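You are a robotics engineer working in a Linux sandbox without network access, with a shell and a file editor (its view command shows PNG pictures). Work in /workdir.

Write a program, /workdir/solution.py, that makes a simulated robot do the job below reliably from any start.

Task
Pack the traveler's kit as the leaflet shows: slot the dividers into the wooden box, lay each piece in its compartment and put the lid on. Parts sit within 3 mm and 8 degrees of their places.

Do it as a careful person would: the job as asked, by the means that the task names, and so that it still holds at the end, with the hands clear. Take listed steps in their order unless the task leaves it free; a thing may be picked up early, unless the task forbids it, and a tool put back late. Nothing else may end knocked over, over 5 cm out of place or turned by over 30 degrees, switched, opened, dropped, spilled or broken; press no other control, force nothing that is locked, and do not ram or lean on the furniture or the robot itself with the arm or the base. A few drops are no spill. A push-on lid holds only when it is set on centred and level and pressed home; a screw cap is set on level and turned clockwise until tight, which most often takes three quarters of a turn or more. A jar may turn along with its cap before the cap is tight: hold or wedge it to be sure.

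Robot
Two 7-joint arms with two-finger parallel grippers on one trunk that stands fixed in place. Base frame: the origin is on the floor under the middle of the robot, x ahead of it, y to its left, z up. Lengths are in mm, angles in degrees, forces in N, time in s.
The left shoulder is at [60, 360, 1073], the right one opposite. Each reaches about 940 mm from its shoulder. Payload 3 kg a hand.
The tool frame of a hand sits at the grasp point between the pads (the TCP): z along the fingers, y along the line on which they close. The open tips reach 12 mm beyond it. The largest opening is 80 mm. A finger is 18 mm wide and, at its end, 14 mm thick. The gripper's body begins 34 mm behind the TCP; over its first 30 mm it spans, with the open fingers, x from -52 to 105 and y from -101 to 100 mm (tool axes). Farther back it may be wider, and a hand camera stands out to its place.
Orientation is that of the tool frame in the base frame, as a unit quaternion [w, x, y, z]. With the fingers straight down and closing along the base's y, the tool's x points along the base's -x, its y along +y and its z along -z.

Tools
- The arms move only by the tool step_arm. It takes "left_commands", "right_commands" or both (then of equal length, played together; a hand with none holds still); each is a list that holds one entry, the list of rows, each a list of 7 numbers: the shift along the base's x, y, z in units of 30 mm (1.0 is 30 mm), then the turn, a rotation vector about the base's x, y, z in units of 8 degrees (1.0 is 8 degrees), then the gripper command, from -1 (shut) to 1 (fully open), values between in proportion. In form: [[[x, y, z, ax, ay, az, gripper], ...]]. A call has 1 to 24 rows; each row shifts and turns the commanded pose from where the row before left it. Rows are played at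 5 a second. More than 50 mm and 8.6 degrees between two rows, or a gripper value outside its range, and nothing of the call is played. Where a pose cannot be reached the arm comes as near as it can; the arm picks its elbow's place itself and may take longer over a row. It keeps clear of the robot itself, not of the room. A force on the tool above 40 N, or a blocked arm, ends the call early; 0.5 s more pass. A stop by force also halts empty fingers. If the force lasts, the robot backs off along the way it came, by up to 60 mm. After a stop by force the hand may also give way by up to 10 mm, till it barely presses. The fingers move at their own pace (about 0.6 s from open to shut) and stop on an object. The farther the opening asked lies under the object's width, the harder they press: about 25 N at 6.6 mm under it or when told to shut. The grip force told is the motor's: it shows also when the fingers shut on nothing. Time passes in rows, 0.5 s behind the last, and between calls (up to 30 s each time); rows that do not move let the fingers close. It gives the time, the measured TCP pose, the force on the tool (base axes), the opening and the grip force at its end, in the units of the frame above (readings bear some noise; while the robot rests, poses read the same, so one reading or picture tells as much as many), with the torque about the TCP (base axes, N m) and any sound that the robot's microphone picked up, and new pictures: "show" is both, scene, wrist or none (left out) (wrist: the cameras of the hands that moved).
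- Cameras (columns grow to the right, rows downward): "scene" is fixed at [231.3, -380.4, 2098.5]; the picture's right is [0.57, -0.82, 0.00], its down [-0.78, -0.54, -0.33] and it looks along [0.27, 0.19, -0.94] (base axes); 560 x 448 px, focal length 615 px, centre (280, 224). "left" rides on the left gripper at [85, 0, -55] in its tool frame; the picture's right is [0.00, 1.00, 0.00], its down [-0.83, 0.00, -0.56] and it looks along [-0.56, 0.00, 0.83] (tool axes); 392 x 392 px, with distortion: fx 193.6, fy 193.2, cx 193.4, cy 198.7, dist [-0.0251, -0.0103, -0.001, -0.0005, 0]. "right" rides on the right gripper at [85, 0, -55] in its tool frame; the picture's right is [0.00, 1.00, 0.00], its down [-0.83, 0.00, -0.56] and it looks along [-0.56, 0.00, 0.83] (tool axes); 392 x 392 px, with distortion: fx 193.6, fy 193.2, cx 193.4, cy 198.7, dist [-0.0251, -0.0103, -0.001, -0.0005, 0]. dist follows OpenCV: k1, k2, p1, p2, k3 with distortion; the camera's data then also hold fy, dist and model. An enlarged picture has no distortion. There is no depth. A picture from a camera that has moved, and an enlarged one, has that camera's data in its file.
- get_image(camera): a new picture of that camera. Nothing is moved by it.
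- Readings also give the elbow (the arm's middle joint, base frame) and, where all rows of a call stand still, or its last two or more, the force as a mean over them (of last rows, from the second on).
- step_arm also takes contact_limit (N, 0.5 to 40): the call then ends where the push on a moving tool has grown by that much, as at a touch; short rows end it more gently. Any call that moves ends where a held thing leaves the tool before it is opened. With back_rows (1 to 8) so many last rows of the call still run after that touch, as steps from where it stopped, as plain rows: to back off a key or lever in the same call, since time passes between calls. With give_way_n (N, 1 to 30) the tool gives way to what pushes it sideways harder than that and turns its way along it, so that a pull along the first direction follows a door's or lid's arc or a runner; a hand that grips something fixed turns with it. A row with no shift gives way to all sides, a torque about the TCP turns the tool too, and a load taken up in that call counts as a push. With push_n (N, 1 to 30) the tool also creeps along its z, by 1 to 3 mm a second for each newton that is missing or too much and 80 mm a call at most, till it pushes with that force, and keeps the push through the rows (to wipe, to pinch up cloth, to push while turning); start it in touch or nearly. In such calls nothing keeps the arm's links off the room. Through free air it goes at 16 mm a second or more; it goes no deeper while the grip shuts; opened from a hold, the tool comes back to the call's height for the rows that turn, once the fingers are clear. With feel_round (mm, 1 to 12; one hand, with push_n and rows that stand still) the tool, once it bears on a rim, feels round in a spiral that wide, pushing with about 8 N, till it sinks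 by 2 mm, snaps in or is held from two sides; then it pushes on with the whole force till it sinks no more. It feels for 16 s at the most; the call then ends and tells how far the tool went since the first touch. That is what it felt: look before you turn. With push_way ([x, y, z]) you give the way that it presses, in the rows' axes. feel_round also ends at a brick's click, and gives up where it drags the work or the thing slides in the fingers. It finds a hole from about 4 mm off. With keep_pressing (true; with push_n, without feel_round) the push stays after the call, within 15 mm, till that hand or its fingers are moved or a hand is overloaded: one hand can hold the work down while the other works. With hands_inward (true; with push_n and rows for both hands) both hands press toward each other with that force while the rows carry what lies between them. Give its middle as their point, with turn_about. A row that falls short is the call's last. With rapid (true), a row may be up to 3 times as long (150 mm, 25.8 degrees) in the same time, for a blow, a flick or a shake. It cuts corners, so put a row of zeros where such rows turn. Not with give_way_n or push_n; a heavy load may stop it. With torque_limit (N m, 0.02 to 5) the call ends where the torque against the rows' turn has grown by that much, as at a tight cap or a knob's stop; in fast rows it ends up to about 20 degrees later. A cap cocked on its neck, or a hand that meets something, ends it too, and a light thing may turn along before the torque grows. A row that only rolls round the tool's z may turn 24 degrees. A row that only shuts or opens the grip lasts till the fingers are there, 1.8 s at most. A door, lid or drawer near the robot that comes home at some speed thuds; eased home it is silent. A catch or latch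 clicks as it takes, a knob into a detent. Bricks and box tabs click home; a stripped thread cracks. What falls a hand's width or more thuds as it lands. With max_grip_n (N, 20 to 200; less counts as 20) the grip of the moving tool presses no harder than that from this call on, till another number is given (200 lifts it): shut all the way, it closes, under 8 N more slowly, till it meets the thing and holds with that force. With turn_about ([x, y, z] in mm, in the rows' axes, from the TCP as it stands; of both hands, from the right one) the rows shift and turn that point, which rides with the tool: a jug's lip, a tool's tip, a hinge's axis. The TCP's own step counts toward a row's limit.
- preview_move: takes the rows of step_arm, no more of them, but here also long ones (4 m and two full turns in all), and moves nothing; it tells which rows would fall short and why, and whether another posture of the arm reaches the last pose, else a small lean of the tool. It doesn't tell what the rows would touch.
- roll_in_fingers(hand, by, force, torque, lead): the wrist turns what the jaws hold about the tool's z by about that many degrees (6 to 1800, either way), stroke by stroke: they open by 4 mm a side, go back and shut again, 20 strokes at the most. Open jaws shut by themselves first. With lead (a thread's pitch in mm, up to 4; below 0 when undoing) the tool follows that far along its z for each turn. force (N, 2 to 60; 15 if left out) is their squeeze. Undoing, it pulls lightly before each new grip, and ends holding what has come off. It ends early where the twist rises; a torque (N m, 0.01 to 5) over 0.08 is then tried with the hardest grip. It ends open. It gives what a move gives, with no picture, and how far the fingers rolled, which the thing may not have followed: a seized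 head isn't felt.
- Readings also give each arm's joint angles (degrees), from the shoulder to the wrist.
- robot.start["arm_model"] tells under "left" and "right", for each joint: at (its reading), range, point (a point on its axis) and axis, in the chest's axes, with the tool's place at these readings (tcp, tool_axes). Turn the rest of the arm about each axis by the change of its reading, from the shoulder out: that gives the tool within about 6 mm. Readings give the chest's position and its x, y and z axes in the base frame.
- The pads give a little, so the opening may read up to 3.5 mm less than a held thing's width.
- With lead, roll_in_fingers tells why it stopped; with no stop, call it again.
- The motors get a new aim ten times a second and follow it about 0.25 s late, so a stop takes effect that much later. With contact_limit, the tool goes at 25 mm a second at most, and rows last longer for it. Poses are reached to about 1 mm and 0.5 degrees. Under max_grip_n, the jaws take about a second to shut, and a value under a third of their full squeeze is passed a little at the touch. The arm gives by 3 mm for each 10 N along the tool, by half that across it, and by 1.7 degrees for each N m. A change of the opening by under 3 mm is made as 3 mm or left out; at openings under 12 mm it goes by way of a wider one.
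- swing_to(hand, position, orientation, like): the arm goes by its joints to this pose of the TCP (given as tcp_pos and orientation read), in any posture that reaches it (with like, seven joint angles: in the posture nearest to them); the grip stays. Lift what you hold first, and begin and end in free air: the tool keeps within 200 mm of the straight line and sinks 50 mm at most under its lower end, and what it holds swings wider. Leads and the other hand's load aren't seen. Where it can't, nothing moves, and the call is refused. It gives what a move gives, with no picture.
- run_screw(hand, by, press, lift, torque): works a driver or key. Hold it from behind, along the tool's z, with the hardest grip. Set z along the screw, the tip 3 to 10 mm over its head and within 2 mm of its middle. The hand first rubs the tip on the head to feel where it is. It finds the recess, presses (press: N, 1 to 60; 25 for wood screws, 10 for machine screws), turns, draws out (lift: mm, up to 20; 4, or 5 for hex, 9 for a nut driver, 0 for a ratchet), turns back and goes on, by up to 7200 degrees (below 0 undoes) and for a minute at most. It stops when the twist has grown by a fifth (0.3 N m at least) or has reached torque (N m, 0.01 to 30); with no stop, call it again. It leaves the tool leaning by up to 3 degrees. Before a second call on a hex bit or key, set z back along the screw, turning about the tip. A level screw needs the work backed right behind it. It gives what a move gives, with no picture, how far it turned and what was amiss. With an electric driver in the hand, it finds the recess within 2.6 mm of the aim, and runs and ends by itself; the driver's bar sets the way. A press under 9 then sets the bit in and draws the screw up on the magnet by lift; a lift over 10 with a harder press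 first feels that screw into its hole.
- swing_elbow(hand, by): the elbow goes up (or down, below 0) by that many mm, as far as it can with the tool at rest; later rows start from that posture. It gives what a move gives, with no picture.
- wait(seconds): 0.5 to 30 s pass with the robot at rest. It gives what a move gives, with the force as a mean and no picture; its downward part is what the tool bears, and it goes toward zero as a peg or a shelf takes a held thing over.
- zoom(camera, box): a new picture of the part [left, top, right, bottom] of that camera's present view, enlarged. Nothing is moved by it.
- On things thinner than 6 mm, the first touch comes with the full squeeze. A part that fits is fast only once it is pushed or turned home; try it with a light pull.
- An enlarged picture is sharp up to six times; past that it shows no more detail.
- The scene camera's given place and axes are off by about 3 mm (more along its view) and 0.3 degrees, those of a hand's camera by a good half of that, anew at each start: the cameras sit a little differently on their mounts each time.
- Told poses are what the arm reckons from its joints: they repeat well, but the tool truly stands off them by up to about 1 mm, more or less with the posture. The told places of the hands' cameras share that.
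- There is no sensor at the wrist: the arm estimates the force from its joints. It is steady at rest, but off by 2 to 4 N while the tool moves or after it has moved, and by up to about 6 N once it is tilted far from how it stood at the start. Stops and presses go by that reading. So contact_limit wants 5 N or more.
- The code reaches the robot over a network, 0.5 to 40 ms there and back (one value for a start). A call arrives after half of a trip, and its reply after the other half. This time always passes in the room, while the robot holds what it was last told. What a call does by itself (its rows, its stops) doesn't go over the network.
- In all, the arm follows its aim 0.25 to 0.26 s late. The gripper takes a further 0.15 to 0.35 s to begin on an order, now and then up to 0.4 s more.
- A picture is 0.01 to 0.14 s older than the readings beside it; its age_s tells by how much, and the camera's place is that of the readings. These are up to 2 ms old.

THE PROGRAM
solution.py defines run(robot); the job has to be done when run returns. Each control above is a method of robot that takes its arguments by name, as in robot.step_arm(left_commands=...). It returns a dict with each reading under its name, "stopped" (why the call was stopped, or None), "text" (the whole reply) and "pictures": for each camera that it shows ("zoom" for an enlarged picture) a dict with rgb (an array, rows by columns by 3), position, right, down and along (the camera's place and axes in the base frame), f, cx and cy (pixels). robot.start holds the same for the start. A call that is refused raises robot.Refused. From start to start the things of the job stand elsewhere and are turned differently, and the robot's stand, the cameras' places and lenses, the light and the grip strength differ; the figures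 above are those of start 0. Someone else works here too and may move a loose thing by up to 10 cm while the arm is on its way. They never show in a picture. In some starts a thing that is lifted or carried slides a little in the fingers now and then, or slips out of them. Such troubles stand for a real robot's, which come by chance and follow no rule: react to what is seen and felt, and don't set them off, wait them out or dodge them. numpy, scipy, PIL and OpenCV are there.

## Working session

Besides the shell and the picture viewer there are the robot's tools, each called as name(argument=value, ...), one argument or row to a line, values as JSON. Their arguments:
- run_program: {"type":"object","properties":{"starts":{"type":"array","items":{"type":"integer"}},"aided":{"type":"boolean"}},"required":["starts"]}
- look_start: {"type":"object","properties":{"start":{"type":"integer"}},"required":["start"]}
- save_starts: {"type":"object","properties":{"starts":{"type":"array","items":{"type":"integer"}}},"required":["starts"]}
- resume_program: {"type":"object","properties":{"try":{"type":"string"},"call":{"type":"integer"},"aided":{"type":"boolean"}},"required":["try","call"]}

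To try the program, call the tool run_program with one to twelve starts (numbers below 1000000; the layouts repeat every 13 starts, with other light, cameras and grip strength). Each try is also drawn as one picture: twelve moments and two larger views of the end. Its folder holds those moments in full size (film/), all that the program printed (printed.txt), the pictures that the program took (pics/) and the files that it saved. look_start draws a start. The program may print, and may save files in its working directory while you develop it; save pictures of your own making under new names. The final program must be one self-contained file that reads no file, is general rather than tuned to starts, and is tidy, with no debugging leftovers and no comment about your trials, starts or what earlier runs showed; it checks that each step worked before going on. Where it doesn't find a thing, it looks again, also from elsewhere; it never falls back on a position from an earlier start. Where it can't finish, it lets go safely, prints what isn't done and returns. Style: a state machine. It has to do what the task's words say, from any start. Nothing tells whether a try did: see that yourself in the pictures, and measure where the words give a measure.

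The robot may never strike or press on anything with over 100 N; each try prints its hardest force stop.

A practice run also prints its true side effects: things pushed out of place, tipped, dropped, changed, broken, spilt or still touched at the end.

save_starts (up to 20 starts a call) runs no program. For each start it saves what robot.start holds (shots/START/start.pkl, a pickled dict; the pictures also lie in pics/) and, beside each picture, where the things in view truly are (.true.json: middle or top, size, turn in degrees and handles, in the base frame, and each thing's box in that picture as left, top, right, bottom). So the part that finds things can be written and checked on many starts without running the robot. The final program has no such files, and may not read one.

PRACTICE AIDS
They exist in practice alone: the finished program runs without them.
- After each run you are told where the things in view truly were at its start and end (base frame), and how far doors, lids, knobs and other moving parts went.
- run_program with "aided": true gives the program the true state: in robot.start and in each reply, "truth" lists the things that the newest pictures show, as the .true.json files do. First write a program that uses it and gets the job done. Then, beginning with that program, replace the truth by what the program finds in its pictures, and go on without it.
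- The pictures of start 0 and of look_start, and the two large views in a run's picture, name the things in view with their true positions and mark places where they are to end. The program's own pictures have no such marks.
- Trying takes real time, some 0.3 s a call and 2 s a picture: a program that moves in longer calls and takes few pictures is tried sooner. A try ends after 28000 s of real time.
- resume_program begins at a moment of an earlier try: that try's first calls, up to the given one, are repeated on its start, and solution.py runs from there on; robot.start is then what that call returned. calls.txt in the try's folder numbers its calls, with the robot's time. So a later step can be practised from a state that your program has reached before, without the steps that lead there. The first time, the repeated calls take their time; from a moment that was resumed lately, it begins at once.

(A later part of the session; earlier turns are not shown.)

```bash
cd /workdir && cat dev/p2.py
```

```text
# ----------------------------------------------------------------------------------- seeing

CAMERA_PLACE = np.array([85.0, 0.0, -55.0])
CAMERA_AXES = np.array([[0, 1, 0], [-0.8264, 0, -0.5632], [-0.5632, 0, 0.8264]])
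GREY = np.array([-0.02, -0.11])
GAMMA = 1.5
HUES = {  # hue, its tolerance, least and greatest saturation, in log colour ratios
    "red": (-5, 13, 0.7, 9), "pink": (15, 17, 0.27, 0.72), "wood": (-50, 26, 0.17, 9),
    "yellow": (-67, 11, 0.3, 9), "green": (-145, 18, 0.22, 9), "teal": (180, 17, 0.3, 9),
    "blue": (130, 24, 0.2, 9),
}


def soft_step(value, width):
    return np.clip(0.5 + value / (2 * width), 0, 1)


def hand_blocks(opening):
    """The gripper's body and fingers as blocks (x, y, length, width, bottom, top) in the tool frame."""
    layers = ((-0.3, 15.5, -5, 13), (1, 25, -18, -5), (7, 35, -36, -18))
    return [block(68, 220, -34, bottom=-76)] + [block(21, outer - inner, high, 0, side * (opening + inner + outer) / 2, low)
                                                for side in (-1, 1) for inner, outer, low, high in layers]


def blocked(eye, points, pose, blocks):
    """Which of the points the blocks at this pose hide from the eye."""
    back = inverse(pose)
    eye, rays = apply(back, eye), apply(back, points) - apply(back, eye)
    rays = np.where(np.abs(rays) < 1e-6, 1e-6, rays)
    hidden = np.zeros(len(points), bool)
    for x, y, length, width, bottom, top in blocks:
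        first = (np.array([x - length / 2, y - width / 2, bottom]) - eye) / rays
        second = (np.array([x + length / 2, y + width / 2, top]) - eye) / rays
        enter, leave = np.minimum(first, second).max(1), np.maximum(first, second).min(1)
        hidden |= (enter + 0.003 < leave) & (enter < 0.993) & (leave > 0)
    return hidden


def in_sight(tool, points, screens):
    """Which points the camera would see, past the (pose, blocks) screens, with the hand at this pose."""
    local = (apply(inverse(tool), points) - CAMERA_PLACE) @ CAMERA_AXES.T
    seen = (np.abs(local[:, :2]) < 0.9 * local[:, 2:]).all(1)
    for pose, blocks in [(tool, hand_blocks(20)), *screens]:
        seen &= ~blocked(apply(tool, CAMERA_PLACE), points, pose, blocks)
    return seen


class View:
    """An enlarged picture of a hand camera, with the state of that hand."""

    def __init__(self, picture, tool, opening, mount):
        self.tool, self.opening, self.mount = tool, opening, mount
        self.screens = [(tool, hand_blocks(opening))]
        self.told = frame(apply(tool, CAMERA_PLACE))  # from the tool's reading, so that camera and fingers agree
        self.told[:3, :3] = np.transpose([picture[axis] for axis in ("right", "down", "along")])
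        self.focal, self.centre = picture["f"], np.array([picture["cx"], picture["cy"]]) - 0.5
        light = np.log(cv2.GaussianBlur(picture["rgb"].astype(np.float32), (0, 0), 0.7) + 12)
        self.tones = np.dstack([light.mean(2), light[..., 0] - light[..., 1], light[..., 2] - light[..., 1]])
        self.size = np.array(self.tones.shape[1::-1])
        plain = self.tones[np.linalg.norm(self.tones[..., 1:] - GREY, axis=-1) < 0.16]
        self.grey = np.median(plain, axis=0) if len(plain) > 5000 else np.float32([4.8, *GREY])

    def camera(self, mount=None):
        """The camera's pose, corrected by how it truly sits on its mount."""
        seat = self.tool @ frame(CAMERA_PLACE)
        return seat @ (self.mount if mount is None else mount) @ inverse(seat) @ self.told

    def project(self, points, mount=None):
        local = apply(inverse(self.camera(mount)), points)
        return self.focal * local[:, :2] / np.maximum(local[:, 2:], 1e-3) + self.centre

    def shows(self, points, screens=()):
        """Which points lie in the picture, clear of the hand and of the (pose, blocks) screens."""
        pixels = self.project(points)
        seen = ((pixels > 3) & (pixels < self.size - 4)).all(1)
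        for pose, blocks in [*self.screens, *screens]:
            seen[seen] = ~blocked(self.camera()[:3, 3], points[seen], pose, blocks)
        return seen

    def sample(self, pixels, image=None):
        image = self.tones if image is None else image
        count = pixels.size // 2
        rows = np.resize(np.clip(pixels, -9, 9999).astype(np.float32), (count // 1000 + 1, 1000, 2))
        values = cv2.remap(image, rows, None, cv2.INTER_LINEAR, borderMode=cv2.BORDER_REPLICATE)
        return values.reshape(-1, *image.shape[2:])[:count].reshape(pixels.shape[:-1] + image.shape[2:])

    def colour(self, name):
        """For each pixel, how much it is of that colour, from 0 to 1."""
        chroma = self.tones[..., 1:] - self.grey[1:]
        saturation = np.linalg.norm(chroma, axis=-1)
        if name in HUES:
            hue, tolerance, least, most = HUES[name]
            off = np.abs(wrap(np.degrees(np.arctan2(chroma[..., 1], chroma[..., 0])) - hue))
            return soft_step(tolerance - off, 5) * soft_step(np.minimum(saturation - least, most - saturation), 0.06)
        return soft_step(0.2 - saturation, 0.05) * soft_step(self.tones[..., 0] - self.grey[0] - 0.25, 0.1)


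def edge_profiles(view, pixels, normals, reach, golden):
    """How sharply the picture changes along each normal, and its brightness, at every half pixel within reach."""
    steps = np.arange(-reach - 1, reach + 1.1, 0.5)
    across = pixels[:, None] + steps[:, None] * normals[:, None]
    along = normals[:, None, ::-1] * [1, -1]
    tones = sum(view.sample(across + side * along) for side in (-1.5, 0, 1.5)) / 3
    change = (tones[:, 4:] - tones[:, :-4]) * np.float32([1.0, 1.3, 1.3])
    change = np.maximum(-1.5 * change[..., 2], 0) if golden else np.linalg.norm(change, axis=-1)
    return np.stack([np.maximum(change - 0.8 * cv2.blur(change, (21, 1)), 0), tones[:, 2:-2, 0], change], -1)


def facing(edges, eye):
    sight = unit(eye - edges[:, :3])
    return np.maximum((edges[:, 6:9] * sight).sum(1), (edges[:, 9:] * sight).sum(1)) > 0.06


def edge_evidence(views, edges, place, values, screens, radius, golden):
    """Edge profiles at the model's visible edge points, and how each value shifts these points."""
    profiles, slopes = [], []
    for view in views:
        pose, mount = place(view, values)
        points = apply(pose, edges[:, :3])
        keep = facing(edges, apply(inverse(pose), view.camera()[:3, 3])) & view.shows(points, screens(pose))
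        if not keep.any():
            continue
        pixels = view.project(points[keep], mount)
        tangents = view.project(apply(pose, edges[keep, :3] + 0.1 * edges[keep, 3:6]), mount) - pixels
        normals = unit(tangents)[:, ::-1] * [1, -1]
        columns = []
        for nudge in np.eye(len(values)) * 0.01:
            pose, mount = place(view, values + nudge)
            columns.append(((view.project(apply(pose, edges[keep, :3]), mount) - pixels) * normals).sum(1) / 0.01)
        slopes.append(np.column_stack(columns))
        profiles.append(edge_profiles(view, pixels, normals, radius, golden))
    if not slopes:
        return np.zeros(0), np.zeros(0)
    return np.vstack(profiles), np.vstack(slopes)


def best_shift(profiles, slopes, ranges):
    """The change of the values, within their ranges, that lays most model points on edges."""
    random = np.random.default_rng(0)
    strength = profiles / (profiles + 0.06)
    count, middle = len(profiles), profiles.shape[1] // 2
    scale = np.minimum(np.sqrt((slopes ** 2).mean(0)) * ranges, middle / 2)
    trials = random.uniform(-1, 1, (2500, len(ranges)))
    trials[0] = 0
    for blur in np.geomspace(max(scale.max() / 10, 1.0), 0.6, 5):
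        smooth = cv2.GaussianBlur(strength, (0, 1), 2 * blur)
        index = np.rint(2 * (trials * ranges) @ slopes.T).astype(int) + middle
        scores = smooth[np.arange(count), np.clip(index, 0, 2 * middle)].mean(1)
        best = trials[np.argsort(-scores)[:60]]
        spread = random.normal(size=(1200, len(ranges))) * np.minimum(blur / np.maximum(scale, 1e-6), 0.4)
        trials = np.clip(np.vstack([best, np.tile(best, (20, 1)) + spread]), -1, 1)
    return best[0] * ranges


def align(views, edges, place, ranges, screens=lambda pose: (), golden=False):
    """Finds the values for which place(view, values) -> (pose, mount) lays the edges on the pictures.

    Returns them with the share of the visible edge points that the pictures bear out.
    """
    ranges = np.asarray(ranges, float)
    values = np.zeros(len(ranges))
    for radius, share in ((60, 1.0), (24, 0.25)):
        profiles, slopes = edge_evidence(views, edges, place, values, screens, radius, golden)
        if len(slopes) < 10:
            return values, 0.0
        values += best_shift(profiles[..., 0], slopes, share * ranges)
    for radius in (3, 2, 2):
        profiles, slopes = edge_evidence(views, edges, place, values, screens, radius, golden)
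        if len(slopes) < 10:
            return values, 0.0
        sharpness, light, change = profiles.transpose(2, 0, 1)
        strength = sharpness.max(1) / (sharpness.max(1) + 0.06)
        change = change * np.exp(GAMMA * (light - light[:, :1]))  # in log tones an edge shifts to its dark side
        peaks = np.maximum(change - 0.7 * change.max(1, keepdims=True), 0) + 1e-9
        offsets = peaks @ np.linspace(-radius, radius, peaks.shape[1]) / peaks.sum(1)
        change = np.zeros(len(values))
        for _ in range(4):
            weights = strength ** 2 / (1 + ((offsets - slopes @ change) / 0.6) ** 2)
            stiffness = 4 / ranges ** 2
            change = np.linalg.solve(slopes.T @ (slopes * weights[:, None]) + np.diag(stiffness),
                                     slopes.T @ (weights * offsets) - stiffness * values)
        values += change
    scale = views[0].focal / np.linalg.norm((views[0].camera() - place(views[0], values)[0])[:3, 3])
    borne = (np.abs(offsets - slopes @ change) < np.clip(0.55 * scale, 1, 1.5)) & (strength > 0.33)
    stakes = slopes[:, :2] ** 2
    return values, float(min(borne.mean(), 2 * (borne @ stakes / stakes.sum(0)).min()))


CELL = 2.0
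CORNER = np.array([480.0, -720.0])
SHAPE = (280, 560)


def cell_points(z):
    return at_height(grid(np.arange(SHAPE[0]), np.arange(SHAPE[1])) * CELL + CORNER, z)


def cells_of(points):
    """The index of the cells in which the points lie."""
    cells = np.rint((points[..., :2] - CORNER) / CELL).astype(int).clip(0, np.array(SHAPE) - 1)
    return cells[..., 0], cells[..., 1]


def paint(raster, outline, value, corner=CORNER, cell=CELL):
    corners = np.rint((outline[:, :2] - corner)[:, ::-1] / cell * 16).astype(np.int32)
    return cv2.fillPoly(raster, [corners], float(value), shift=4)


def footprint(name, pose, margin=0.0):
    return apply(pose, at_height(KINDS[name].outline(margin), 0))[:, :2]


def corners_of(name, pose):
    outline = KINDS[name].outline()
    return apply(pose, np.vstack([at_height(outline, 0), at_height(outline, KINDS[name].size[2])]))


def colour_map(views, colour, z):
    """How much of that colour the pictures show in each cell of the level plane at z."""
    points = cell_points(z)
    total, count = np.zeros((2, len(points)), np.float32)
    for view in views:
        seen = view.shows(points)
        total[seen] += view.sample(view.project(points[seen]), view.colour(colour))
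        count += seen
    return (total / np.maximum(count, 1)).reshape(SHAPE)


def search(views, kind, allowed, base=TABLE):
    """The level pose, with its middle in an allowed cell, at which the patches match best, and the match."""
    maps = {colour: colour_map(views, colour, base + kind.face) for colour in {p[1] for p in kind.patches}}
    half = int(max(np.linalg.norm(p[0], axis=1).max() for p in kind.patches) / CELL) + 2
    best = (-np.inf, None)
    for yaw in np.arange(0, kind.turn, 3 if kind.size[0] > 100 else 7.5) if kind.turn else [0.0]:
        match = 0
        for colour, plane in maps.items():
            weights = np.zeros((2 * half + 1,) * 2, np.float32)
            for outline, _, weight in [p for p in kind.patches if p[1] == colour]:
                paint(weights, apply(frame(yaw=yaw), at_height(outline, 0)), weight, -half * CELL)
            for weight in set(np.unique(weights)) - {0}:
                weights[weights == weight] /= (weights == weight).sum()
            match = match + cv2.filter2D(plane, -1, weights, borderType=cv2.BORDER_CONSTANT)
        match = np.where(allowed, match, -9)
        cell = np.unravel_index(match.argmax(), SHAPE)
        if match[cell] > best[0]:
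            best = float(match[cell]), frame((*(CORNER + CELL * np.array(cell)), base), yaw)
    return best[1], best[0]


def border(plane, starts, yaws, sideways):
    """The line through one of the starts past which the plane's value rises most.

    It is given as a pose whose x points across the line, at one of the yaws.
    """
    best = (-np.inf, None)
    for yaw in yaws:
        offsets = apply(frame(yaw=yaw), grid([-10, -6, -2, 2, 6, 10], sideways, [0]))[:, :2]
        values = plane[cells_of(starts[:, None] + offsets)].reshape(len(starts), 2, -1).mean(2)
        rise = values[:, 1] - values[:, 0]
        if rise.max() > best[0]:
            best = float(rise.max()), frame((*starts[rise.argmax()], TABLE), yaw)
    return best[1]


def box_model(fittings):
    """The edges and blocks of the box with these dividers in it."""
    edges, blocks = [KINDS["box"].edges], list(WALLS)
    for name in fittings:
        place, length = PLACES[name], KINDS[name].size[0]
        top = rim(oblong(length, 3), 22, 4).reshape(-1, 4, 3) @ place[:3, :3].T
        edges.append(top.reshape(-1, 12) + np.pad(place[:3, 3], (0, 9)))
        blocks.append(block(*np.abs(place[:2, :2] @ (length, 3)), FLOOR + 22, *place[:2, 3]))
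    return np.vstack(edges), blocks


def fit(views, name, pose, shift=4.0, turn=4.0, rise=0.0, lean=0.0, screens=(), fittings=()):
    """The pose near the given one that fits the pictures best, and how well it does.

    shift and lean may be pairs: along and across the thing, and lengthwise and sideways.
    """
    edges, own = box_model(fittings) if name == "box" else (KINDS[name].edges, [])
    ranges = np.array([*np.broadcast_to(shift, 2), rise, turn, *np.broadcast_to(lean, 2)], float)
    middle = frame((0, 0, KINDS[name].face))

    def place(_, values):
        change = np.zeros(6)
        change[ranges > 0] = values
        return pose @ middle @ frame(change[:3], *change[3:]) @ inverse(middle), None

    values, quality = align(views, edges, place, ranges[ranges > 0], lambda at: [(at, own), *screens], KINDS[name].golden)
    return place(None, values)[0], quality


def exposed(views, name, pose, screens):
    """How far a fit at that pose can be trusted: less and less as more of the thing would be out of sight."""
    edges = KINDS[name].edges
    top = apply(pose, edges[edges[:, 11] > 0, :3])
    return min(1.0, np.mean([view.shows(top, screens).mean() for view in views]) / 0.9) ** 2


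def best_of(fits, views, name, screens):
    """The best of these (pose, quality) fits, with the quality that is left once hidden parts are allowed for."""
    return max(((pose, quality * exposed(views, name, pose, screens)) for pose, quality in fits), key=lambda found: found[1])


def fit_held(views, name, tool, held):
    """Like fit for a thing in the jaws, where it can only slide and pivot between the pads. Poses are the tool's."""
    ranges = [6, 6, 6, 1.2, 4 if name == "lid" else 0.5]

    def place(_, values):
        return tool @ frame((values[0], values[3], values[1]), 0, values[2]) @ held @ frame(yaw=values[4]), None

    values, quality = align(views, KINDS[name].edges, place, ranges, golden=KINDS[name].golden)
    return inverse(tool) @ place(None, values)[0], quality


def come_to_rest(length, pose, ground):
    """How a long thing lies if it is let down from this pose onto the ground, given as a height for each cell."""
    pose, along, slopes = laid_on(0, pose), span(-length / 2, length / 2, 2), span(-0.4, 0.4, 0.01)
    heights = ground[cells_of(apply(pose, grid(along, [0], [0])))]
    middles = (heights - slopes[:, None] * along).max(1)
    return shifted(pose, middles.min() * UP) @ frame(pitch=-np.degrees(np.arctan(slopes[middles.argmin()])))


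def rummage(views, name, start, ground, screens):
    """The pose and fit of a thing that fell from the start pose onto the ground."""
    kind, tries = KINDS[name], []
    if name in DIVIDERS or name == "key":
        for x, y in grid((-16, 0, 16), (-32, -16, 0, 16, 32)):
            for length in (kind.size[0], 20):  # its ends may have caught on something or not
                guess = come_to_rest(length, start @ frame((x, y, 0)), ground)
                tries += [fit(views, name, guess @ frame(yaw=yaw), 9, 10, 4, (4, 0), screens) for yaw in np.arange(0, kind.turn, 180)]
    if name not in DIVIDERS:
        near = paint(np.zeros(SHAPE, np.uint8), disc(220, *start[:2, 3]), 1) > 0
        support = cv2.dilate(ground, np.ones((15, 15)))
        for base in TABLE + np.array([0, 10, 22, 38]):
            guess = search(views, kind, near & (ground < base + 7) & (support > base - 9), base)[0]
            tries.append(fit(views, name, guess, 7, 8 if kind.turn else 0, 7, (12, 0 if name == "key" else 12), screens))
    return best_of(tries, views, name, screens)


def end_sign(views, name, pose, screens=()):
    """Above 0 if the pictures show the thing lying this way round, below 0 if the other way, else 0."""
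    def evidence(at):
        if name == "stamp box":  # the stamp at +x is the bluer one
            lines = [grid(span(5, 16, 1), span(-9, 9, 1), [16])]
            measure = lambda tones: tones[:, 2].mean() + 0.5 * tones[:, 1].mean()
        else:
            lines = KINDS[name].marks
            measure = lambda tones: np.abs(tones[4:] - 2 * tones[2:-2] + tones[:-4]).mean()
        values = [measure(view.sample(view.project(apply(at, line)))) for view in views for line in lines
                  if view.shows(apply(at, line), screens).all()]
        return np.mean(values) if values else np.nan
    return float(np.nan_to_num(evidence(pose) - evidence(pose @ frame(yaw=180))))


def seal_turn(view, pose):
    """By how much a tin's seal is turned from this pose, told by the lobes of its wax."""
    rays = heading(np.arange(360))[:, None] * np.arange(18.8, 14, -0.1)[:, None] + (0, 0, 13.7)
    tones = view.sample(view.project(apply(pose, rays.reshape(-1, 3)))).reshape(360, -1, 3)
    saturation = np.linalg.norm(tones[..., 1:] - view.grey[1:], axis=-1)
    wax = np.maximum.accumulate(saturation > np.percentile(saturation, [15, 85]).mean(), axis=1)
    likeness = np.fft.rfft(wax.sum(1)) * np.fft.rfft(SEAL).conj()
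    likeness[:3] = 0  # size, centring and slant say nothing about the turn
    return float(np.fft.irfft(likeness).argmax())


def seal_relief(view, pose, radius):
    """The lines pressed into a tin's seal, as seen from straight above and nearly free of the lighting."""
    steps = span(-radius, radius, 0.2)
    tones = view.sample(view.project(apply(pose, grid(steps, steps, [15])))).reshape(len(steps), -1, 3)
    slope = np.sqrt((cv2.Sobel(tones, -1, 1, 0) ** 2 + cv2.Sobel(tones, -1, 0, 1) ** 2).sum(-1))
    slope /= slope + cv2.GaussianBlur(slope, (0, 0), 4) + 1e-6
    return cv2.GaussianBlur(slope, (0, 0), 1) - cv2.GaussianBlur(slope, (0, 0), 3)


def seal_moved(first, second, held):
    """Whether a tin, held at that pose in the tool frame, has turned or slid between two views."""
    now, turns = seal_relief(second, second.tool @ held, 15), np.arange(-12, 13)
    matches = np.array([cv2.matchTemplate(now, seal_relief(first, first.tool @ held @ frame(yaw=turn), 9), cv2.TM_CCOEFF_NORMED)
                        for turn in turns])
    turn, *cell = np.unravel_index(matches.argmax(), matches.shape)
    return abs(turns[turn]) > 3 or np.linalg.norm(np.subtract(cell, matches.shape[1] // 2)) * 0.2 > 2


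def identify(views, name, pose, shift, screens=()):
    """Like fit, but also finds which way round the thing lies."""
    if "tin" in name:
        for _ in range(2):
            pose, _ = fit(views, name, pose, shift, 0, screens=screens)
            pose = pose @ frame(yaw=seal_turn(views[0], pose))
        return fit(views, name, pose, 2, 0, screens=screens)
    if name == "key":
        tries = [fit(views, name, pose @ frame(yaw=yaw), shift, 8, screens=screens) for yaw in (0, 180)]
        return fit(views, name, best_of(tries, views, name, screens)[0], 3, 2, screens=screens)
    pose, quality = fit(views, name, pose, shift, 8 if KINDS[name].turn else 0, screens=screens)
    return pose @ frame(yaw=180 * (end_sign(views, name, pose, screens) < 0)), quality


def calibrate(views, name, pose):
    """From pictures of one thing with the hand turned differently: its pose and how the camera truly sits."""
    def place(_, values):
        return pose @ frame((*values[:2], 0), values[2]), frame(values[3:6], *values[6:])

    own = WALLS if name == "box" else []
    values, quality = align(views, KINDS[name].edges, place, [5, 5, 2, 7, 7, 7, 0.5, 0.5, 0.5], lambda at: [(at, own)])
    return *place(None, values), quality
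```

```bash
cd /workdir && cat dev/p3.py
```

```text
# --------------------------------------------------------------------------------- planning

SHOULDERS = {"left": np.array([60.0, 360.0, 1073.0]), "right": np.array([60.0, -360.0, 1073.0])}
UPPER_ARM, FOREARM, ELBOW_CRANK = 326.5, 392.5, 12.1
WRIST_OFFSET, HAND_LENGTH = 88.0, 207.0
WRIST_MIDDLE, WRIST_RANGE = {"left": 45.0, "right": -45.0}, 164.0
FINGERS_DOWN = np.diag([-1.0, 1.0, -1.0])
TIP, PAD = 12.0, 5.0
WALL_GAP = 20.0  # between the table and the wall on its right
EASY_LEAN = 18.0  # close in, a stronger lean straightens the wrist, which then rolls freely

HOLDS = {  # how far the fingertips reach down from a thing's top, and how far over its place it is let go
    "bee tin": (9, 10), "tree tin": (9, 10), "teal tape": (7, 6), "red tape": (8, 1),
    "stamp box": (6, 9), "pink tickets": (6, 9), "manila tags": (6, 12), "key": (7, 5),
    **{name: (11, 0) for name in DIVIDERS},
}


def upright(x, y, z, yaw):
    pose = frame((x, y, z), yaw)
    pose[:3, :3] = pose[:3, :3] @ FINGERS_DOWN
    return pose


def tool_poses(tips, yaws, tilts=0.0):
    """Poses with the pads over the tips and their lowest edge at that height; tilt is about the closing line."""
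    yaws, tilts, _ = np.broadcast_arrays(np.atleast_1d(yaws), tilts, np.atleast_2d(tips)[:, 0])
    tools = np.tile(np.eye(4), (len(yaws), 1, 1))
    turns = Rotation.from_euler("ZY", np.column_stack([yaws, -tilts]), degrees=True)
    tools[:, :3, :3] = turns.as_matrix() @ FINGERS_DOWN
    tools[:, :3, 3] = tips - PAD * tools[:, :3, 2] * [1, 1, 0]
    tools[:, 2, 3] += -TIP * tools[:, 2, 2] + 9 * np.abs(tools[:, 2, 0])
    return tools


def twist_of(tools):
    """How far the tools are turned about the vertical, whatever their lean."""
    return np.degrees(np.arctan2(-tools[..., 1, 0] - tools[..., 0, 1], tools[..., 1, 1] - tools[..., 0, 0]))


def swing_of(tool):
    """The tool's lean as a level rotation vector."""
    return unit(np.cross(tool[:3, 2], UP)) * lean_of(tool)


def eased(tool, lean):
    """The pose set more upright, so that it leans by no more than that."""
    tool = tool.copy()
    tool[:3, :3] = rotation_matrix(-unit(swing_of(tool)) * max(lean_of(tool) - lean, 0)) @ tool[:3, :3]
    return tool


def winding(hand, tools):
    """About how far the last joint is turned from the middle of its range."""
    return wrap(bearing(hand, tools[..., :3, 3]) - twist_of(tools) - WRIST_MIDDLE[hand])


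def wrist_of(hand, tools):
    """The wrist, with the elbow up: its centre, its turn from the middle of its range, its roll and its bend."""
    axis = tools[..., :3, 2]
    flange = tools[..., :3, 3] - HAND_LENGTH * axis - SHOULDERS[hand]
    forearm = unit(flange * [1, 1, 0])
    for share in (1, 0.6, 0.6, 0.6, 0):
        out = unit(forearm - (forearm * axis).sum(-1, keepdims=True) * axis)
        centre = flange - WRIST_OFFSET * out
        far = np.linalg.norm(centre, axis=-1, keepdims=True)
        droop = np.arccos(np.clip((far ** 2 + FOREARM ** 2 - UPPER_ARM ** 2) / (2 * far * FOREARM), -1, 1))
        slope = np.arcsin(centre[..., 2:] / far) - droop - np.radians(ELBOW_CRANK)
        ahead = unit(centre * [1, 1, 0])
        forearm = forearm + share * (ahead * np.cos(slope) + UP * np.sin(slope) - forearm)
    turn = np.degrees(np.arctan2((out * tools[..., :3, 1]).sum(-1), -(out * tools[..., :3, 0]).sum(-1)))
    roll = np.degrees(np.arccos(np.clip((np.cross(axis, out) * np.cross(ahead, UP)).sum(-1), -1, 1)))
    bend = np.degrees(np.arctan2((forearm * out).sum(-1), (forearm * axis).sum(-1)))
    return centre + SHOULDERS[hand], wrap(turn - WRIST_MIDDLE[hand]), roll, bend


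def strain(hand, tools, spare=0.0):
    """How hard the poses are for the arm: 0 where they are easy, infinite where they are out of its range."""
    centre, turn, roll, bend = wrist_of(hand, tools)
    slack = UPPER_ARM + FOREARM - np.linalg.norm(centre - SHOULDERS[hand], axis=-1)
    play = np.where(np.abs(winding(hand, tools)) < 170, WRIST_RANGE - np.abs(turn), 0)
    cost = np.maximum(1 - slack / 15, 0) + np.maximum(1 - play / 60, 0) + np.maximum(1 - bend / 15, 0) + roll / 100
    return np.where((slack > 1 + spare) & (play > 10 + spare + roll / 3) & (roll < 50), cost, np.inf)


def hand_points(opening):
    """Points on the surface of the hand, in the tool frame."""
    def shell(x, y, z):
        points = grid(span(*x, 6), span(*y, 6), span(*z, 6))
        return points[np.isin(points[:, 0], x) | np.isin(points[:, 1], y) | (points[:, 2] == z[1])]

    finger = grid(span(-9, 9, 4.5), span(0, 1, 0.34), span(-34, TIP, 4))
    finger[:, 1] = opening / 2 + finger[:, 1] * (14.3 + 0.6 * np.maximum(-3.7 - finger[:, 2], 0))
    link = [at_height(disc(96), z) for z in (-110, -150, -210)]
    return np.vstack([finger, finger * [1, -1, 1], shell((-22, 22), (-101, 101), (-76, -34)),
                      shell((-52, -22), (-16, 16), (-80, -44)), shell((22, 108), (-22, 22), (-80, -45)),
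                      grid([-30, 30], [-98, 98], [-90, -110]), grid([-25, 25], [-95], [-110, -150]), *link])


def clear(relief, hand, tools, opening):
    """Which poses keep the hand and the wrist above the relief."""
    def above(points):
        return (points[..., 2] > relief[cells_of(points)]).all(-1)

    points = hand_points(opening) @ tools[:, :3, :3].transpose(0, 2, 1) + tools[:, None, :3, 3]
    centre, _, _, bend = wrist_of(hand, tools)
    radii = np.where(bend[:, None] < 11, (62, 170, 62), 62)  # a straight wrist may roll far out to the side
    return above(points) & above(centre[:, None] + radii[:, None] * unit(grid([-1, 0, 1], [-1, 0, 1], [-1, 0])))


@dataclass
class Move:
    """One way to move a thing: where the tool takes it and where it leaves it."""
    hand: str
    take: np.ndarray
    leave: np.ndarray
    opening: float
    cost: float


class World:
    """Where the things were last seen, and what the arms can do with them from there."""

    def __init__(self, poses, borders):
        self.poses, self.borders = poses, borders
        points = cell_points(TABLE)
        past = {side: apply(inverse(pose), points)[:, 0].reshape(SHAPE) for side, pose in borders.items()}
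        self.inset = -np.max(list(past.values()), axis=0)
        self.wall = borders["right"][1, 3] - WALL_GAP
        self.room = np.float32(TABLE + 1 + np.clip(1.5 * (past["far"] + 4), 0, 300) + 999 * (past["right"] > WALL_GAP - 5))

    def having(self, **poses):
        """A copy in which some things stand elsewhere, or with None are gone."""
        other = copy.copy(self)
        other.poses = {name: pose for name, pose in {**self.poses, **poses}.items() if pose is not None}
        return other

    def without(self, *names):
        return self.having(**dict.fromkeys(names))

    def place(self, name):
        return self.poses["box"] @ PLACES[name]

    def relief(self, margin):
        """For each cell, the height that the hand has to keep above."""
        solids = []
        for name, pose in self.poses.items():
            for x, y, length, width, bottom, top in KINDS[name].blocks:
                grown = length + 2 * margin, width + 2 * margin
                outline = disc(grown[0]) if KINDS[name].round else oblong(*grown, x, y)
                corners = apply(pose, np.vstack([at_height(outline, bottom), at_height(outline, top)]))
                solids.append((corners[:, 2].max() + 2, cv2.convexHull(np.float32(corners[:, :2]))[:, 0]))
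        relief = np.zeros(SHAPE, np.float32)
        for top, outline in sorted(solids, key=lambda solid: solid[0]):
            paint(relief, outline, top)
        return np.maximum(relief, self.room)

    def effort(self, hand, tools, opening, spare=0.0):
        """The strain of the poses, raised where the hand passes close to something and infinite where it hits."""
        cost = strain(hand, tools, spare)
        for margin, penalty in ((2.5 + spare / 2, np.inf), (7, 0.7)):
            open_ones = np.flatnonzero(np.isfinite(cost))
            if len(open_ones):
                cost[open_ones[~clear(self.relief(margin), hand, tools[open_ones], opening)]] += penalty
        return cost

    def packing(self, name, spare=(0.0, 0.0)):
        """The best way to take a thing straight to its place in the box, or None; spare is for each end of it."""
        holds, opening = packing_holds(name)
        takes = (np.array([self.poses[name] @ frame(yaw=yaw) for yaw in own_turns(name)])[:, None] @ holds).reshape(-1, 4, 4)
        leaves = np.tile(self.place(name) @ holds, (len(takes) // len(holds), 1, 1))
        under = [LIES_ON[name]] if name in LIES_ON and inside(self.poses["box"], self.poses[name]) else []
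        ground = self.poses[name][2, 3] + max(KINDS[name].size[2] - 6.5, 0) if under else TABLE
        takes[:, 2, 3] += np.maximum(ground + 1.2 - lowest_tip(takes), 0)
        moves = []
        for hand in hands_for(name):
            cost = self.without(*self.poses).effort(hand, leaves, opening, spare[1]) + np.abs(takes[:, 2, 0]) * 5
            cost += 3 * (name == "lid") * (np.abs(wrap(twist_of(leaves) - twist_of(takes))) > 90)
            open_ones = np.isfinite(cost)
            cost[open_ones] += self.without(name, *under).effort(hand, takes[open_ones], opening, spare[0])
            best = cost.argmin()
            moves += [Move(hand, takes[best], leaves[best], opening, cost[best])] * bool(np.isfinite(cost[best]))
        return min(moves, key=lambda move: move.cost, default=None)

    def fetching(self, name, spare=0.0):
        """The ways to take a piece off the table, however awkward, as (cost, tool, opening, twist), best first.

        twist is how far the closing jaws will turn the piece.
        """
        kind, pose, ways = KINDS[name], self.poses[name], []
        length, width, height = kind.size
        if kind.round:
            sides = [(np.arange(0, 360, 10), 0, length + 10, (-5, 0, 5))]
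        elif name == "key":
            sides = [(np.array([0, 180]), 0, 22, (-8, 0, 8))]
        else:
            sides = [(turn + np.array([0, 180]), twist,
                      across / np.cos(np.radians(twist)) + 18 * np.tan(np.radians(abs(twist))) + 10,
                      span(-along / 2 + 11, along / 2 - 11, 12) if twist == 0 else (-5, 0, 5))
                     for turn, along, across in ((0, length, width), (90, width, length))
                     for twist in (0, -12, 12, -24, 24, -36, 36)]
        others = self.without(name)
        for turns, twist, opening, offsets in sides:
            if opening > 80:
                continue
            turn, tilt, offset, depth = grid(turns + twist, np.arange(-45, 46, 3), offsets, (0, 4)).T
            tip = max(pose[2, 3] + height - 13, TABLE + 2.5) if name != "key" else max(pose[2, 3] - 2, TABLE + 1.2)
            tips = at_height(pose[:2, 3] + offset[:, None] * heading(yaw_of(pose) + turn)[:, :2], tip)
            tips[:, 2] += depth * (name != "key")
            tools = tool_poses(tips, yaw_of(pose) + turn, tilt)
            cost = np.abs(tilt) / 12 + np.abs(offset) / (6 if kind.round else 20) + depth / 8 + abs(twist) / 12
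            cost += strain("right", tools, spare)
            chosen = np.argsort(cost)[:500]
            chosen = chosen[np.isfinite(cost[chosen])]
            cost = cost[chosen] + others.effort("right", tools[chosen], opening, spare)
            ways += [(c, tool, opening, twist) for c, tool in zip(cost, tools[chosen]) if np.isfinite(c)]
        return sorted(ways, key=lambda way: way[0])

    def staging(self, name, later=None):
        """A way to move a piece to a free spot from which it can be packed, or None.

        later is the box's pose to come, whose way there has to stay free.
        """
        ways = self.fetching(name)
        if not ways:
            return None
        cost, take, opening, twist = ways[0]
        squared = self.poses[name] @ frame(yaw=twist)
        leave = eased(take, max(EASY_LEAN, lean_of(take) - 24))  # the piece then comes down edge first
        lowest = min(corners_of(name, leave @ inverse(take) @ squared)[:, 2].min(), lowest_tip(leave) - 1.5)
        grasp = inverse(frame((*squared[:2, 3], lowest), yaw_of(squared))) @ leave
        others = self.without(name)
        then = others if later is None else others.having(box=later)
        free = np.uint8((others.relief(0) < TABLE + 2) & (self.inset > 0))
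        for pose in [] if later is None else between(self.poses["box"], later):
            paint(free, footprint("box", pose), 0)
        room = cv2.distanceTransform(free, cv2.DIST_L2, 5)[::5, ::5].ravel() * CELL - KINDS[name].size[0] / 2
        spots = cell_points(TABLE).reshape(*SHAPE, 3)[::5, ::5].reshape(-1, 3)
        far = np.linalg.norm(spots[:, :2] - SHOULDERS["right"][:2], axis=1)
        merit = np.minimum(room, 45) - 0.05 * np.linalg.norm(spots - self.poses[name][:3, 3], axis=1)
        merit[(room < 14) | (far > 785) | (far < 570 + 7 * lean_of(leave)) | (spots[:, 1] > 0)] = -np.inf
        for _ in range(90):
            spot = spots[merit.argmax()]
            if not np.isfinite(merit.max()):
                break
            merit[np.linalg.norm(spots - spot, axis=1) < 20] = -np.inf
            turns = np.array([0, -15, 15, -30, 30] + ([] if lean_of(take) > 10 else [-60, 60, -90, 90, -135, 135]))
            turns = turns + bearing("right", spot) - bearing("right", take[:3, 3])
            poses = np.array([frame(spot, yaw_of(squared) + turn) for turn in turns])
            leaves = poses @ grasp
            costs = others.effort("right", leaves, opening, 3) + np.arange(len(turns)) * 0.05
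            for i in np.argsort(costs)[:4]:
                if np.isfinite(costs[i]) and then.having(**{name: poses[i]}).packing(name, (5, 0)):
                    return Move("right", take, leaves[i], opening, cost + costs[i])
        return None

    def dragging(self, name, goals, finger=0):
        """The best way to draw a piece by its top, with the fingertips, to one of the goals, or None.

        With finger 1 or -1 only that one presses on it, and the hand stays off to the side.
        """
        pose = self.poses[name]
        astride = name == LIES_ON["key"] and inside(self.poses["box"], self.poses.get("key", frame()))
        others = self.without(name, *["key"] * astride)
        opening = 60 if finger else 20 if astride or "tin" in name else 14
        tips = finger * (opening / 2 + np.array([0, 14])) if finger else (-21, 21)
        yaws, tilts, leads = grid(np.arange(0, 360, 180 if astride else 15), np.arange(0, 41, 5), (0, 4, 8)).T
        takes = tool_poses((0, 0, 0), yaw_of(pose) + yaws)
        outwards = tilts[:, None] * heading(bearing("right", pose[:3, 3]) - 90)
        takes[:, :3, :3] = rotation_matrix(outwards) @ takes[:, :3, :3]
        corners = grid([-9, 9], tips, [TIP]) @ takes[:, :3, :3].transpose(0, 2, 1)
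        lowest = corners[..., 2:] < corners[..., 2:].min(1, keepdims=True) + 1
        takes[:, :3, 3] = apply(pose, (0, 0, KINDS[name].size[2])) - (corners * lowest).sum(1) / lowest.sum(1)
        takes[:, :3, 3] += leads[:, None] * unit((goals[0] - pose)[:3, 3] * (1, 1, 0))  # towards the open
        cost = tilts / 12 + leads / 4 + others.effort("right", takes, opening)
        takes, cost = takes[np.isfinite(cost)], cost[np.isfinite(cost)]
        for goal in goals if len(takes) else ():
            halfway, leaves = (at @ inverse(pose) @ takes for at in between(pose, goal, 3)[1:])
            total = cost + sum(others.effort("right", tools, opening) for tools in (halfway, leaves)) / 2
            total[np.abs(winding("right", takes) - winding("right", leaves)) > 190] = np.inf
            best = total.argmin()
            if np.isfinite(total[best]):
                return Move("right", takes[best], leaves[best], opening, total[best])
        return None

    def pulling(self, name):
        """A way to draw a piece that the jaws can't get round out into the open, or None."""
        pose = self.poses[name]
        taken = (self.without(name).relief(3) > TABLE + 2) | (self.inset < 0)
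        room = cv2.distanceTransform(np.uint8(~taken), cv2.DIST_L2, 5) * CELL
        ranked = []
        for length, way in grid((30, 45, 70, 100, 140), np.arange(0, 360, 10)):
            goal = shifted(pose, length * heading(way))
            ahead = [footprint(name, at) for at in between(pose, goal, 8)[1:]]
            far = reach_to(goal)
            if not taken[cells_of(np.array(ahead))].any() and far < max(reach_to(pose) - 15, 780):
                space = min(room[cells_of(goal[:2, 3])], 80) + min(goal[1, 3] - self.wall, 140)
                ranked.append((length / 3 + max(far - 780, 0) - space, length, goal))
        ranked.sort(key=lambda entry: entry[0])
        goals = [goal for i, (_, length, goal) in enumerate(ranked) if sum(e[1] == length for e in ranked[:i]) < 3]
        moves = (self.dragging(name, goals, finger) for finger in (0, 1, -1) if goals)
        return next(filter(None, moves), None)

    def blocker(self, name):
        """A loose piece that has to go before this thing can be moved, or None."""
        box, place = self.poses["box"], self.poses[name][:3, 3]
        loose = [other for other in PIECES if other != name and other in self.poses and not inside(box, self.poses[other])]
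        loose.sort(key=lambda other: np.linalg.norm(self.poses[other][:3, 3] - place) + 200 * (other == "key"))
        for count in range(1, len(loose) + 1):
            then = self.without(*loose[:count])
            if then.packing(name) or name in PIECES and (then.staging if then.fetching(name) else then.pulling)(name):
                return next((other for other in loose[count - 1::-1] if self.fetching(other)), None)
        return None

    def sliding(self, goal):
        """The best way to pull the box by a wall to the goal, or None."""
        box = self.poses["box"]
        spots = [(x, 70.5 * side, 0) for x in (-80, -40, 0, 40, 80) for side in (-1, 1)]
        spots += [(115.5 * side, y, 90) for y in (-35, 0, 35) for side in (-1, 1)]
        spots = np.vstack([spots, spots + np.array([0, 0, 180])])
        holds = tool_poses(at_height(spots[:, :2], RIM - 11), spots[:, 2])
        takes, leaves = box @ holds, goal @ holds
        pull = unit(leaves[:, :2, 3] - takes[:, :2, 3])
        arm = takes[:, :2, 3] - box[:2, 3]
        cost = np.abs(arm[:, 0] * pull[:, 1] - arm[:, 1] * pull[:, 0]) / 60 + np.linalg.norm(arm, axis=1) / 100
        cost += self.without("box").effort("right", takes, 24) + self.without("box").effort("right", leaves, 24)
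        cost[np.abs(winding("right", takes) - winding("right", leaves)) > 120] = np.inf
        best = cost.argmin()
        return Move("right", takes[best], leaves[best], 24, cost[best]) if np.isfinite(cost[best]) else None

    def peephole(self, hand, over, held):
        """A pose of the hand, near the one over the box, from which its camera sees the box past the held lid."""
        edges = rim(KINDS["box"].outline(), RIM, 4)

        def merit(tool):
            corners = corners_of("lid", tool @ held)
            if np.isinf(self.effort(hand, tool[None], KNOB, 3)) or (corners[:, 2] < self.room[cells_of(corners)] + 15).any():
                return -1
            seen = in_sight(tool, apply(self.poses["box"], edges[:, :3]), [(tool @ held, KINDS["lid"].blocks)])
            return min(*(seen @ np.abs(edges[:, 3:5])), 20)

        ways = grid((110, 150), bearing(hand, over[:3, 3]) + np.array([180, 150, 210, 120, 240, 90, 270]))
        return max((shifted(over, length * heading(way)) for length, way in ways), key=merit)

    def serves(self, names, spare=0.0):
        """Whether, with the box where it is, each of these things can be got to its place."""
        return (all(self.packing(name, (spare, spare)) for name in names if name not in PIECES)
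                and not self.hindered(names, spare))

    def hindered(self, names, spare=0.0):
        """The pieces among these that can't be taken or can't be laid in, whatever other pieces are cleared away."""
        def able(name):
            laying = strain("right", self.place(name) @ packing_holds(name)[0], spare).min()
            alone = self.without(*(other for other in PIECES if other != name))
            return np.isfinite(laying) and (alone.packing(name) or alone.fetching(name) or alone.pulling(name))
        return [name for name in names if name in PIECES and not able(name)]

    def box_goal(self, names):
        """Where to pull the box so that it serves these things, with the pieces to clear away first, or None."""
        box = self.poses["box"]
        steps = grid(np.arange(-152, 81, 8), np.arange(-140, 141, 10), np.arange(-45, 46, 5))
        goals = np.tile(box, (len(steps), 1, 1))
        goals[:, :3, :3] = Rotation.from_euler("z", steps[:, 2], degrees=True).as_matrix() @ box[:3, :3]
        goals[:, :2, 3] += steps[:, :2]
        way = np.linalg.norm(steps[:, :2], axis=1)
        cost = way / 100 + np.abs(steps[:, 2]) / 50 + 0.5 * (way > 47) + 0.5 * (np.abs(steps[:, 2]) > 27)
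        for name in names:
            holds = packing_holds(name)[0]
            starts = np.array([self.poses[name] @ frame(yaw=yaw) @ holds for yaw in own_turns(name)])
            open_ones = np.flatnonzero(np.isfinite(cost))
            least = np.full(len(open_ones), np.inf)
            for hand in hands_for(name):
                for hold in holds[np.isfinite(strain(hand, starts)).any(0) | (name in PIECES)]:
                    leaves = goals[open_ones] @ (PLACES[name] @ hold)
                    least = np.minimum(least, strain(hand, leaves, 5) + 5 * abs(hold[2, 0]))
            cost[open_ones] += least * (0.5 if name == "lid" else 0.15)
        steps, goals, cost = (array[np.isfinite(cost)] for array in (steps, goals, cost))
        corners = goals[:, None, :3, :3] @ at_height(KINDS["box"].outline(), 0)[..., None]
        cost[self.inset[cells_of(corners[..., 0] + goals[:, None, :3, 3])].min(1) < 12] = np.inf
        in_way = {name: swept(box, steps, name, pose) for name, pose in self.poses.items()
                  if name != "box" and not inside(box, pose)}
        for name, hit in in_way.items():
            cost[hit] += 1.5 if name in PIECES and name != "key" and self.fetching(name) else np.inf
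        for _ in range(60):
            if not len(cost) or not np.isfinite(cost.min()):
                break
            best = cost.argmin()
            cleared = [name for name, hit in in_way.items() if hit[best]]
            then = self.having(box=goals[best], **dict.fromkeys(cleared))
            rest = [name for name in names if name not in cleared]
            if all(then.packing(name, (3, 3)) for name in rest if name not in PIECES):
                stuck = then.hindered(rest, 3)
                if "key" not in stuck and all(self.fetching(name) for name in stuck) and self.without(*cleared).sliding(goals[best]):
                    return goals[best], cleared + stuck
            cost[(np.abs(steps - steps[best]) < (9, 11, 6)).all(1)] = np.inf
        return None


def bearing(hand, points):
    way = points - SHOULDERS[hand]
    return np.degrees(np.arctan2(way[..., 1], way[..., 0]))


def reach_to(pose):
    return float(np.linalg.norm(pose[:2, 3] - SHOULDERS["right"][:2]))


def lowest_tip(tools):
    return tools[..., 2, 3] + TIP * tools[..., 2, 2] - 9 * np.abs(tools[..., 2, 0])


def inside(box, pose):
    return bool((np.abs(apply(inverse(box), pose[:3, 3])[:2]) < (118, 73)).all())


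def between(start, end, count=6):
    turn = wrap(yaw_of(end) - yaw_of(start))
    return [frame(start[:3, 3] + share * (end[:3, 3] - start[:3, 3]), yaw_of(start) + share * turn)
            for share in np.linspace(0, 1, count)]


def swept(box, steps, name, pose):
    """For each step (x, y, turn) of the box, whether it comes too close to that thing on its way."""
    points = apply(pose, rim(KINDS[name].outline(), 0, 8)[:, :3])[:, :2] - box[:2, 3]
    points = np.vstack([points, footprint(name, pose)[:4] - box[:2, 3]])

    def gap(moved):
        way = heading(yaw_of(box) + moved[:, 2])
        x, y = (points - moved[:, None, :2]).transpose(2, 0, 1)
        along, across = x * way[:, :1] + y * way[:, 1:2], y * way[:, :1] - x * way[:, 1:2]
        return np.maximum(np.abs(along) - 118.5, np.abs(across) - 73.5).min(1)

    least = min(8.0, gap(np.zeros((1, 3)))[0] - 1.5)
    return np.any([gap(steps * share) < least for share in (0.15, 0.3, 0.5, 0.75, 1)], axis=0)


def hands_for(name):
    return ("left", "right") if name == "lid" else ("right",)


def own_turns(name):
    """The turns that leave a thing looking the same."""
    if "tape" in name:
        return np.arange(0, 360, 15)
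    return (0, 180) if "short" in name or name == "lid" else (0,)


def packing_holds(name):
    """The tool poses, in a thing's own frame, with which it can be set into the box, and the opening for them."""
    length, width, height = KINDS[name].size
    if name == "lid":
        yaws, tilts = grid(np.arange(0, 360, 10), (0, -8, -16, -22, -28, -34)).T
        return tool_poses((0, 0, KNOB_TOP - 16), yaws, tilts), KNOB + 16
    tip = height - HOLDS[name][0]
    if name in DIVIDERS:
        yaws, tilts = grid((0, 180), (0, -6, 6, -12, -18)).T
        return tool_poses(heading(yaws) * (86 - length / 2) + (0, 0, tip), yaws, tilts), 16
    if KINDS[name].round:
        return tool_poses((0, 0, tip), (45, 135, 225, 315)), length + 10
    return tool_poses((1 if name == "key" else 0, 0, tip), (0, 180)), 14 if name == "key" else width + 10
```

```bash
cd /workdir && cat dev/p4.py
```

```text
# ----------------------------------------------------------------------------------- an arm

PICTURE = 392
ELBOW_LEAN = {"left": 0.0, "right": -8.0}
CARRY = TABLE + RIM + 24
TURN_STEP = 7.5
OUT_OF_REACH = "out of reach"


class Setback(Exception):
    """A step did not work; the job may still go on after a new look."""


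class Arm:
    """One arm with its gripper and its camera."""

    def __init__(self, robot, hand):
        self.robot, self.hand = robot, hand
        self.lens = robot.start["pictures"][hand]
        self.mount, self.calibrated = np.eye(4), False
        self.wall = -np.inf  # the y of the wall on the right, once it has been seen
        self.read(robot.start)
        self.aim, self.opening, self.aim_known, self.at_rest = self.pose, 80.0, True, True

    def read(self, reply):
        w, x, y, z = reply[f"{self.hand}_orientation"]
        self.pose = frame(reply[f"{self.hand}_tcp_pos"])
        self.pose[:3, :3] = Rotation.from_quat([x, y, z, w]).as_matrix()
        self.width = reply[f"{self.hand}_width"]
        self.force = np.array(reply[f"{self.hand}_ft_force"])
        self.joints = reply[f"{self.hand}_joint angles"]

    def heed(self, reply):
        """Takes in the reply to a move, and returns why the move ended early, if it did."""
        self.read(reply)
        self.at_rest = False
        reason = reply["stopped"] or (OUT_OF_REACH if OUT_OF_REACH in reply["text"] else None)
        if reason:
            self.aim, self.aim_known = self.pose, False
            if "left the tool" in reason:
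                raise Setback("the held thing slipped out of the fingers")
        return reason

    def play(self, poses, **options):
        """Leads the tool through the poses, and returns why it was stopped, if it was."""
        rows = []
        for a, b in zip([self.aim, *poses], poses):
            shift = b[:3, 3] - a[:3, 3]
            parts = int(np.linalg.norm(shift) / 49) + 1
            rows += [[*shift / 30 / parts, *turn_from(a, b) / 8 / parts, self.opening / 40 - 1]] * parts
        for first in range(0, len(rows), 24):
            commands = {f"{self.hand}_commands": [np.round(rows[first:first + 24], 5).tolist()]}
            stopped = self.heed(self.robot.step_arm(**commands, **options))
            if stopped:
                return stopped
        self.aim = poses[-1]
        return None

    def path(self, goal, step, turn):
        """Poses on the straight way to the goal that keep the last joint within its range."""
        start, hand = self.aim, self.hand
        twist = bearing(hand, goal[:3, 3]) - winding(hand, goal) - bearing(hand, start[:3, 3]) + winding(hand, start)
        first, last = swing_of(start), swing_of(goal)
        turned_back = rotation_matrix(-twist * UP) @ last
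        carried = np.linalg.norm(turned_back - first) < np.linalg.norm(last - first) / 2  # keeps a load level
        lean = (turned_back if carried else last) - first
        way = goal[:3, 3] - start[:3, 3]
        count = int(np.ceil(1.25 * max(np.linalg.norm(way) / step, np.hypot(twist, np.linalg.norm(lean)) / turn, 0.1)))
        shares = np.linspace(0, 1, count + 1)[1:]
        poses = []
        for share in shares - 0.25 * np.sin(2 * np.pi * shares) / (2 * np.pi):
            pose = upright(*start[:3, 3] + share * way, twist_of(start) + share * twist)
            swing = rotation_matrix(carried * share * twist * UP) @ (first + share * lean)
            pose[:3, :3] = rotation_matrix(swing) @ pose[:3, :3]
            poses.append(pose)
        return poses

    def in_bounds(self, tool):
        """The pose, drawn in till it lies well within reach and clear of the wall."""
        way = wrist_of(self.hand, tool)[0] - SHOULDERS[self.hand]
        excess = np.linalg.norm(way[:2]) - np.sqrt((UPPER_ARM + FOREARM - 6) ** 2 - way[2] ** 2)
        tool = shifted(tool, -max(excess, 0) * unit(way * [1, 1, 0]))
        return shifted(tool, (0, max(self.wall + 4 - apply(tool, hand_points(80))[:, 1].min(), 0), 0))

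    def follow(self, poses):
        stopped = self.play(poses)
        miss = inverse(poses[-1]) @ self.pose
        if stopped == OUT_OF_REACH and np.linalg.norm([*miss[:3, 3], *rotation_vector(miss[:3, :3])]) < 3:
            return
        if stopped:
            raise Setback(f"the {self.hand} arm was stopped: {stopped}")

    def move(self, goal, step=40.0, turn=TURN_STEP):
        """A move through free air, straight unless a turn on the way would swing the hand out of bounds."""
        poses = self.path(goal, step, turn)
        if np.linalg.norm(turn_from(self.aim, goal)) > 5:
            poses[:-1] = map(self.in_bounds, poses[:-1])
        self.follow(poses)
        if not self.aim_known:
            self.aim_known = True
            miss = self.pose[:3, 3] - self.aim[:3, 3]
            twist = turn_from(self.aim, self.pose)
            self.aim = shifted(self.aim, miss - miss.clip(-0.4, 0.4))
            self.aim[:3, :3] = rotation_matrix(twist - twist.clip(-0.3, 0.3)) @ self.aim[:3, :3]

    def touch(self, goal, force=8.0, step=4.0):
        """A slow straight move that ends where it meets something; returns how far short of the goal."""
        way = unit(goal[:3, 3] - self.aim[:3, 3])
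        for _ in range(2):  # the force is only an estimate, so a touch counts once it is felt again
            if not self.play(self.path(goal, step, 2.0), contact_limit=force):
                break
            self.aim = shifted(goal, way * ((self.pose[:3, 3] - goal[:3, 3]) @ way))
        return float((goal[:3, 3] - self.pose[:3, 3]) @ way)

    def press(self, goal, force):
        """Presses down with that force, and keeps it up on the way to the goal."""
        poses = [self.aim] * 5 + self.path(goal, 4.0, 3.0) + [goal] * 2
        self.play(poses, push_n=force, push_way=[0, 0, -1])
        self.aim, self.aim_known = self.pose, False

    def rise(self, by, step=20.0):
        self.move(shifted(self.aim, by * UP), step)

    def grip(self, opening, rows=1):
        self.opening = min(opening, 80.0)
        self.play([self.aim] * rows)
        return self.width

    def tuck_elbow(self):
        """Turning the tool swings the elbow out sideways; this brings it back, leaning a little off the wall."""
        change = ELBOW_LEAN[self.hand] - self.joints[2]
        if abs(change) > 9:
            x, y, z, w = Rotation.from_matrix(self.aim[:3, :3]).as_quat()
            like = self.joints + change * np.array([-0.8, 0, 1, 0, -0.8, 0, 0.4])
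            try:
                stopped = self.heed(self.robot.swing_to(hand=self.hand, position=self.aim[:3, 3].tolist(),
                                                        orientation=[w, x, y, z], like=like.tolist()))
            except self.robot.Refused:
                return
            if stopped:
                raise Setback(f"the {self.hand} arm was stopped: {stopped}")

    def travel(self, goal, step=40.0):
        """Goes up clear of everything, across and down to the goal; turns only well away from wall and leaflet."""
        start = self.aim
        level = max(aloft(start)[2, 3], aloft(goal)[2, 3], min(start[2, 3], goal[2, 3]))
        stops = [shifted(pose, max(level - pose[2, 3], 0) * UP) for pose in (start, goal)]
        if np.linalg.norm(turn_from(start, goal)) > 12:
            inner = [eased(pose, EASY_LEAN if self.hand == "right" else 90) for pose in stops]
            for pose in inner:
                pose[:2, 3] = min(pose[0, 3], 810), max(pose[1, 3], self.wall + 200)
            stops[1:1] = inner
        for stop in stops:
            if not np.allclose(stop, self.aim, atol=1e-3):
                poses = self.path(stop, step, TURN_STEP)
                for leg in np.array_split(poses, len(poses) // 14 + 1):
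                    self.move(self.in_bounds(leg[-1]), step)
                    self.tuck_elbow()
        if not np.allclose(goal, self.aim, atol=1e-3):
            self.move(goal, step)

    def look(self, points=None, margin=0.15):
        """A picture enlarged so that the points just fit in, or the whole view."""
        low, side = np.zeros(2), PICTURE
        if points is not None:
            local = (apply(inverse(self.pose), points) - CAMERA_PLACE) @ CAMERA_AXES.T
            pixels = self.lens["f"] * local[:, :2] / np.maximum(local[:, 2:], 1) + [self.lens["cx"], self.lens["cy"]]
            pixels = pixels.clip(0, PICTURE)
            side = int(np.clip(np.ptp(pixels, axis=0).max() * (1 + 2 * margin), PICTURE / 6, PICTURE))
            low = ((pixels.min(0) + pixels.max(0) - side) / 2).clip(0, PICTURE - side)
        return self.zoom(*low, side)

    def zoom(self, left, top, side):
        if not self.at_rest:  # a picture is a little older than the readings beside it
            self.heed(self.robot.wait(seconds=0.5))
            self.at_rest = True
        box = [int(left), int(top), int(left) + side, int(top) + side]
        picture = self.robot.zoom(camera=self.hand, box=box)["pictures"]["zoom"]
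        return View(picture, self.pose, self.width, self.mount)


def aloft(tool):
    """The pose raised, if need be, till the hand and what it may hold pass over the box."""
    lowest = min(apply(tool, hand_points(40))[:, 2].min() - 5, lowest_tip(tool) - 12)
    return shifted(tool, max(CARRY - lowest, 0) * UP)
```

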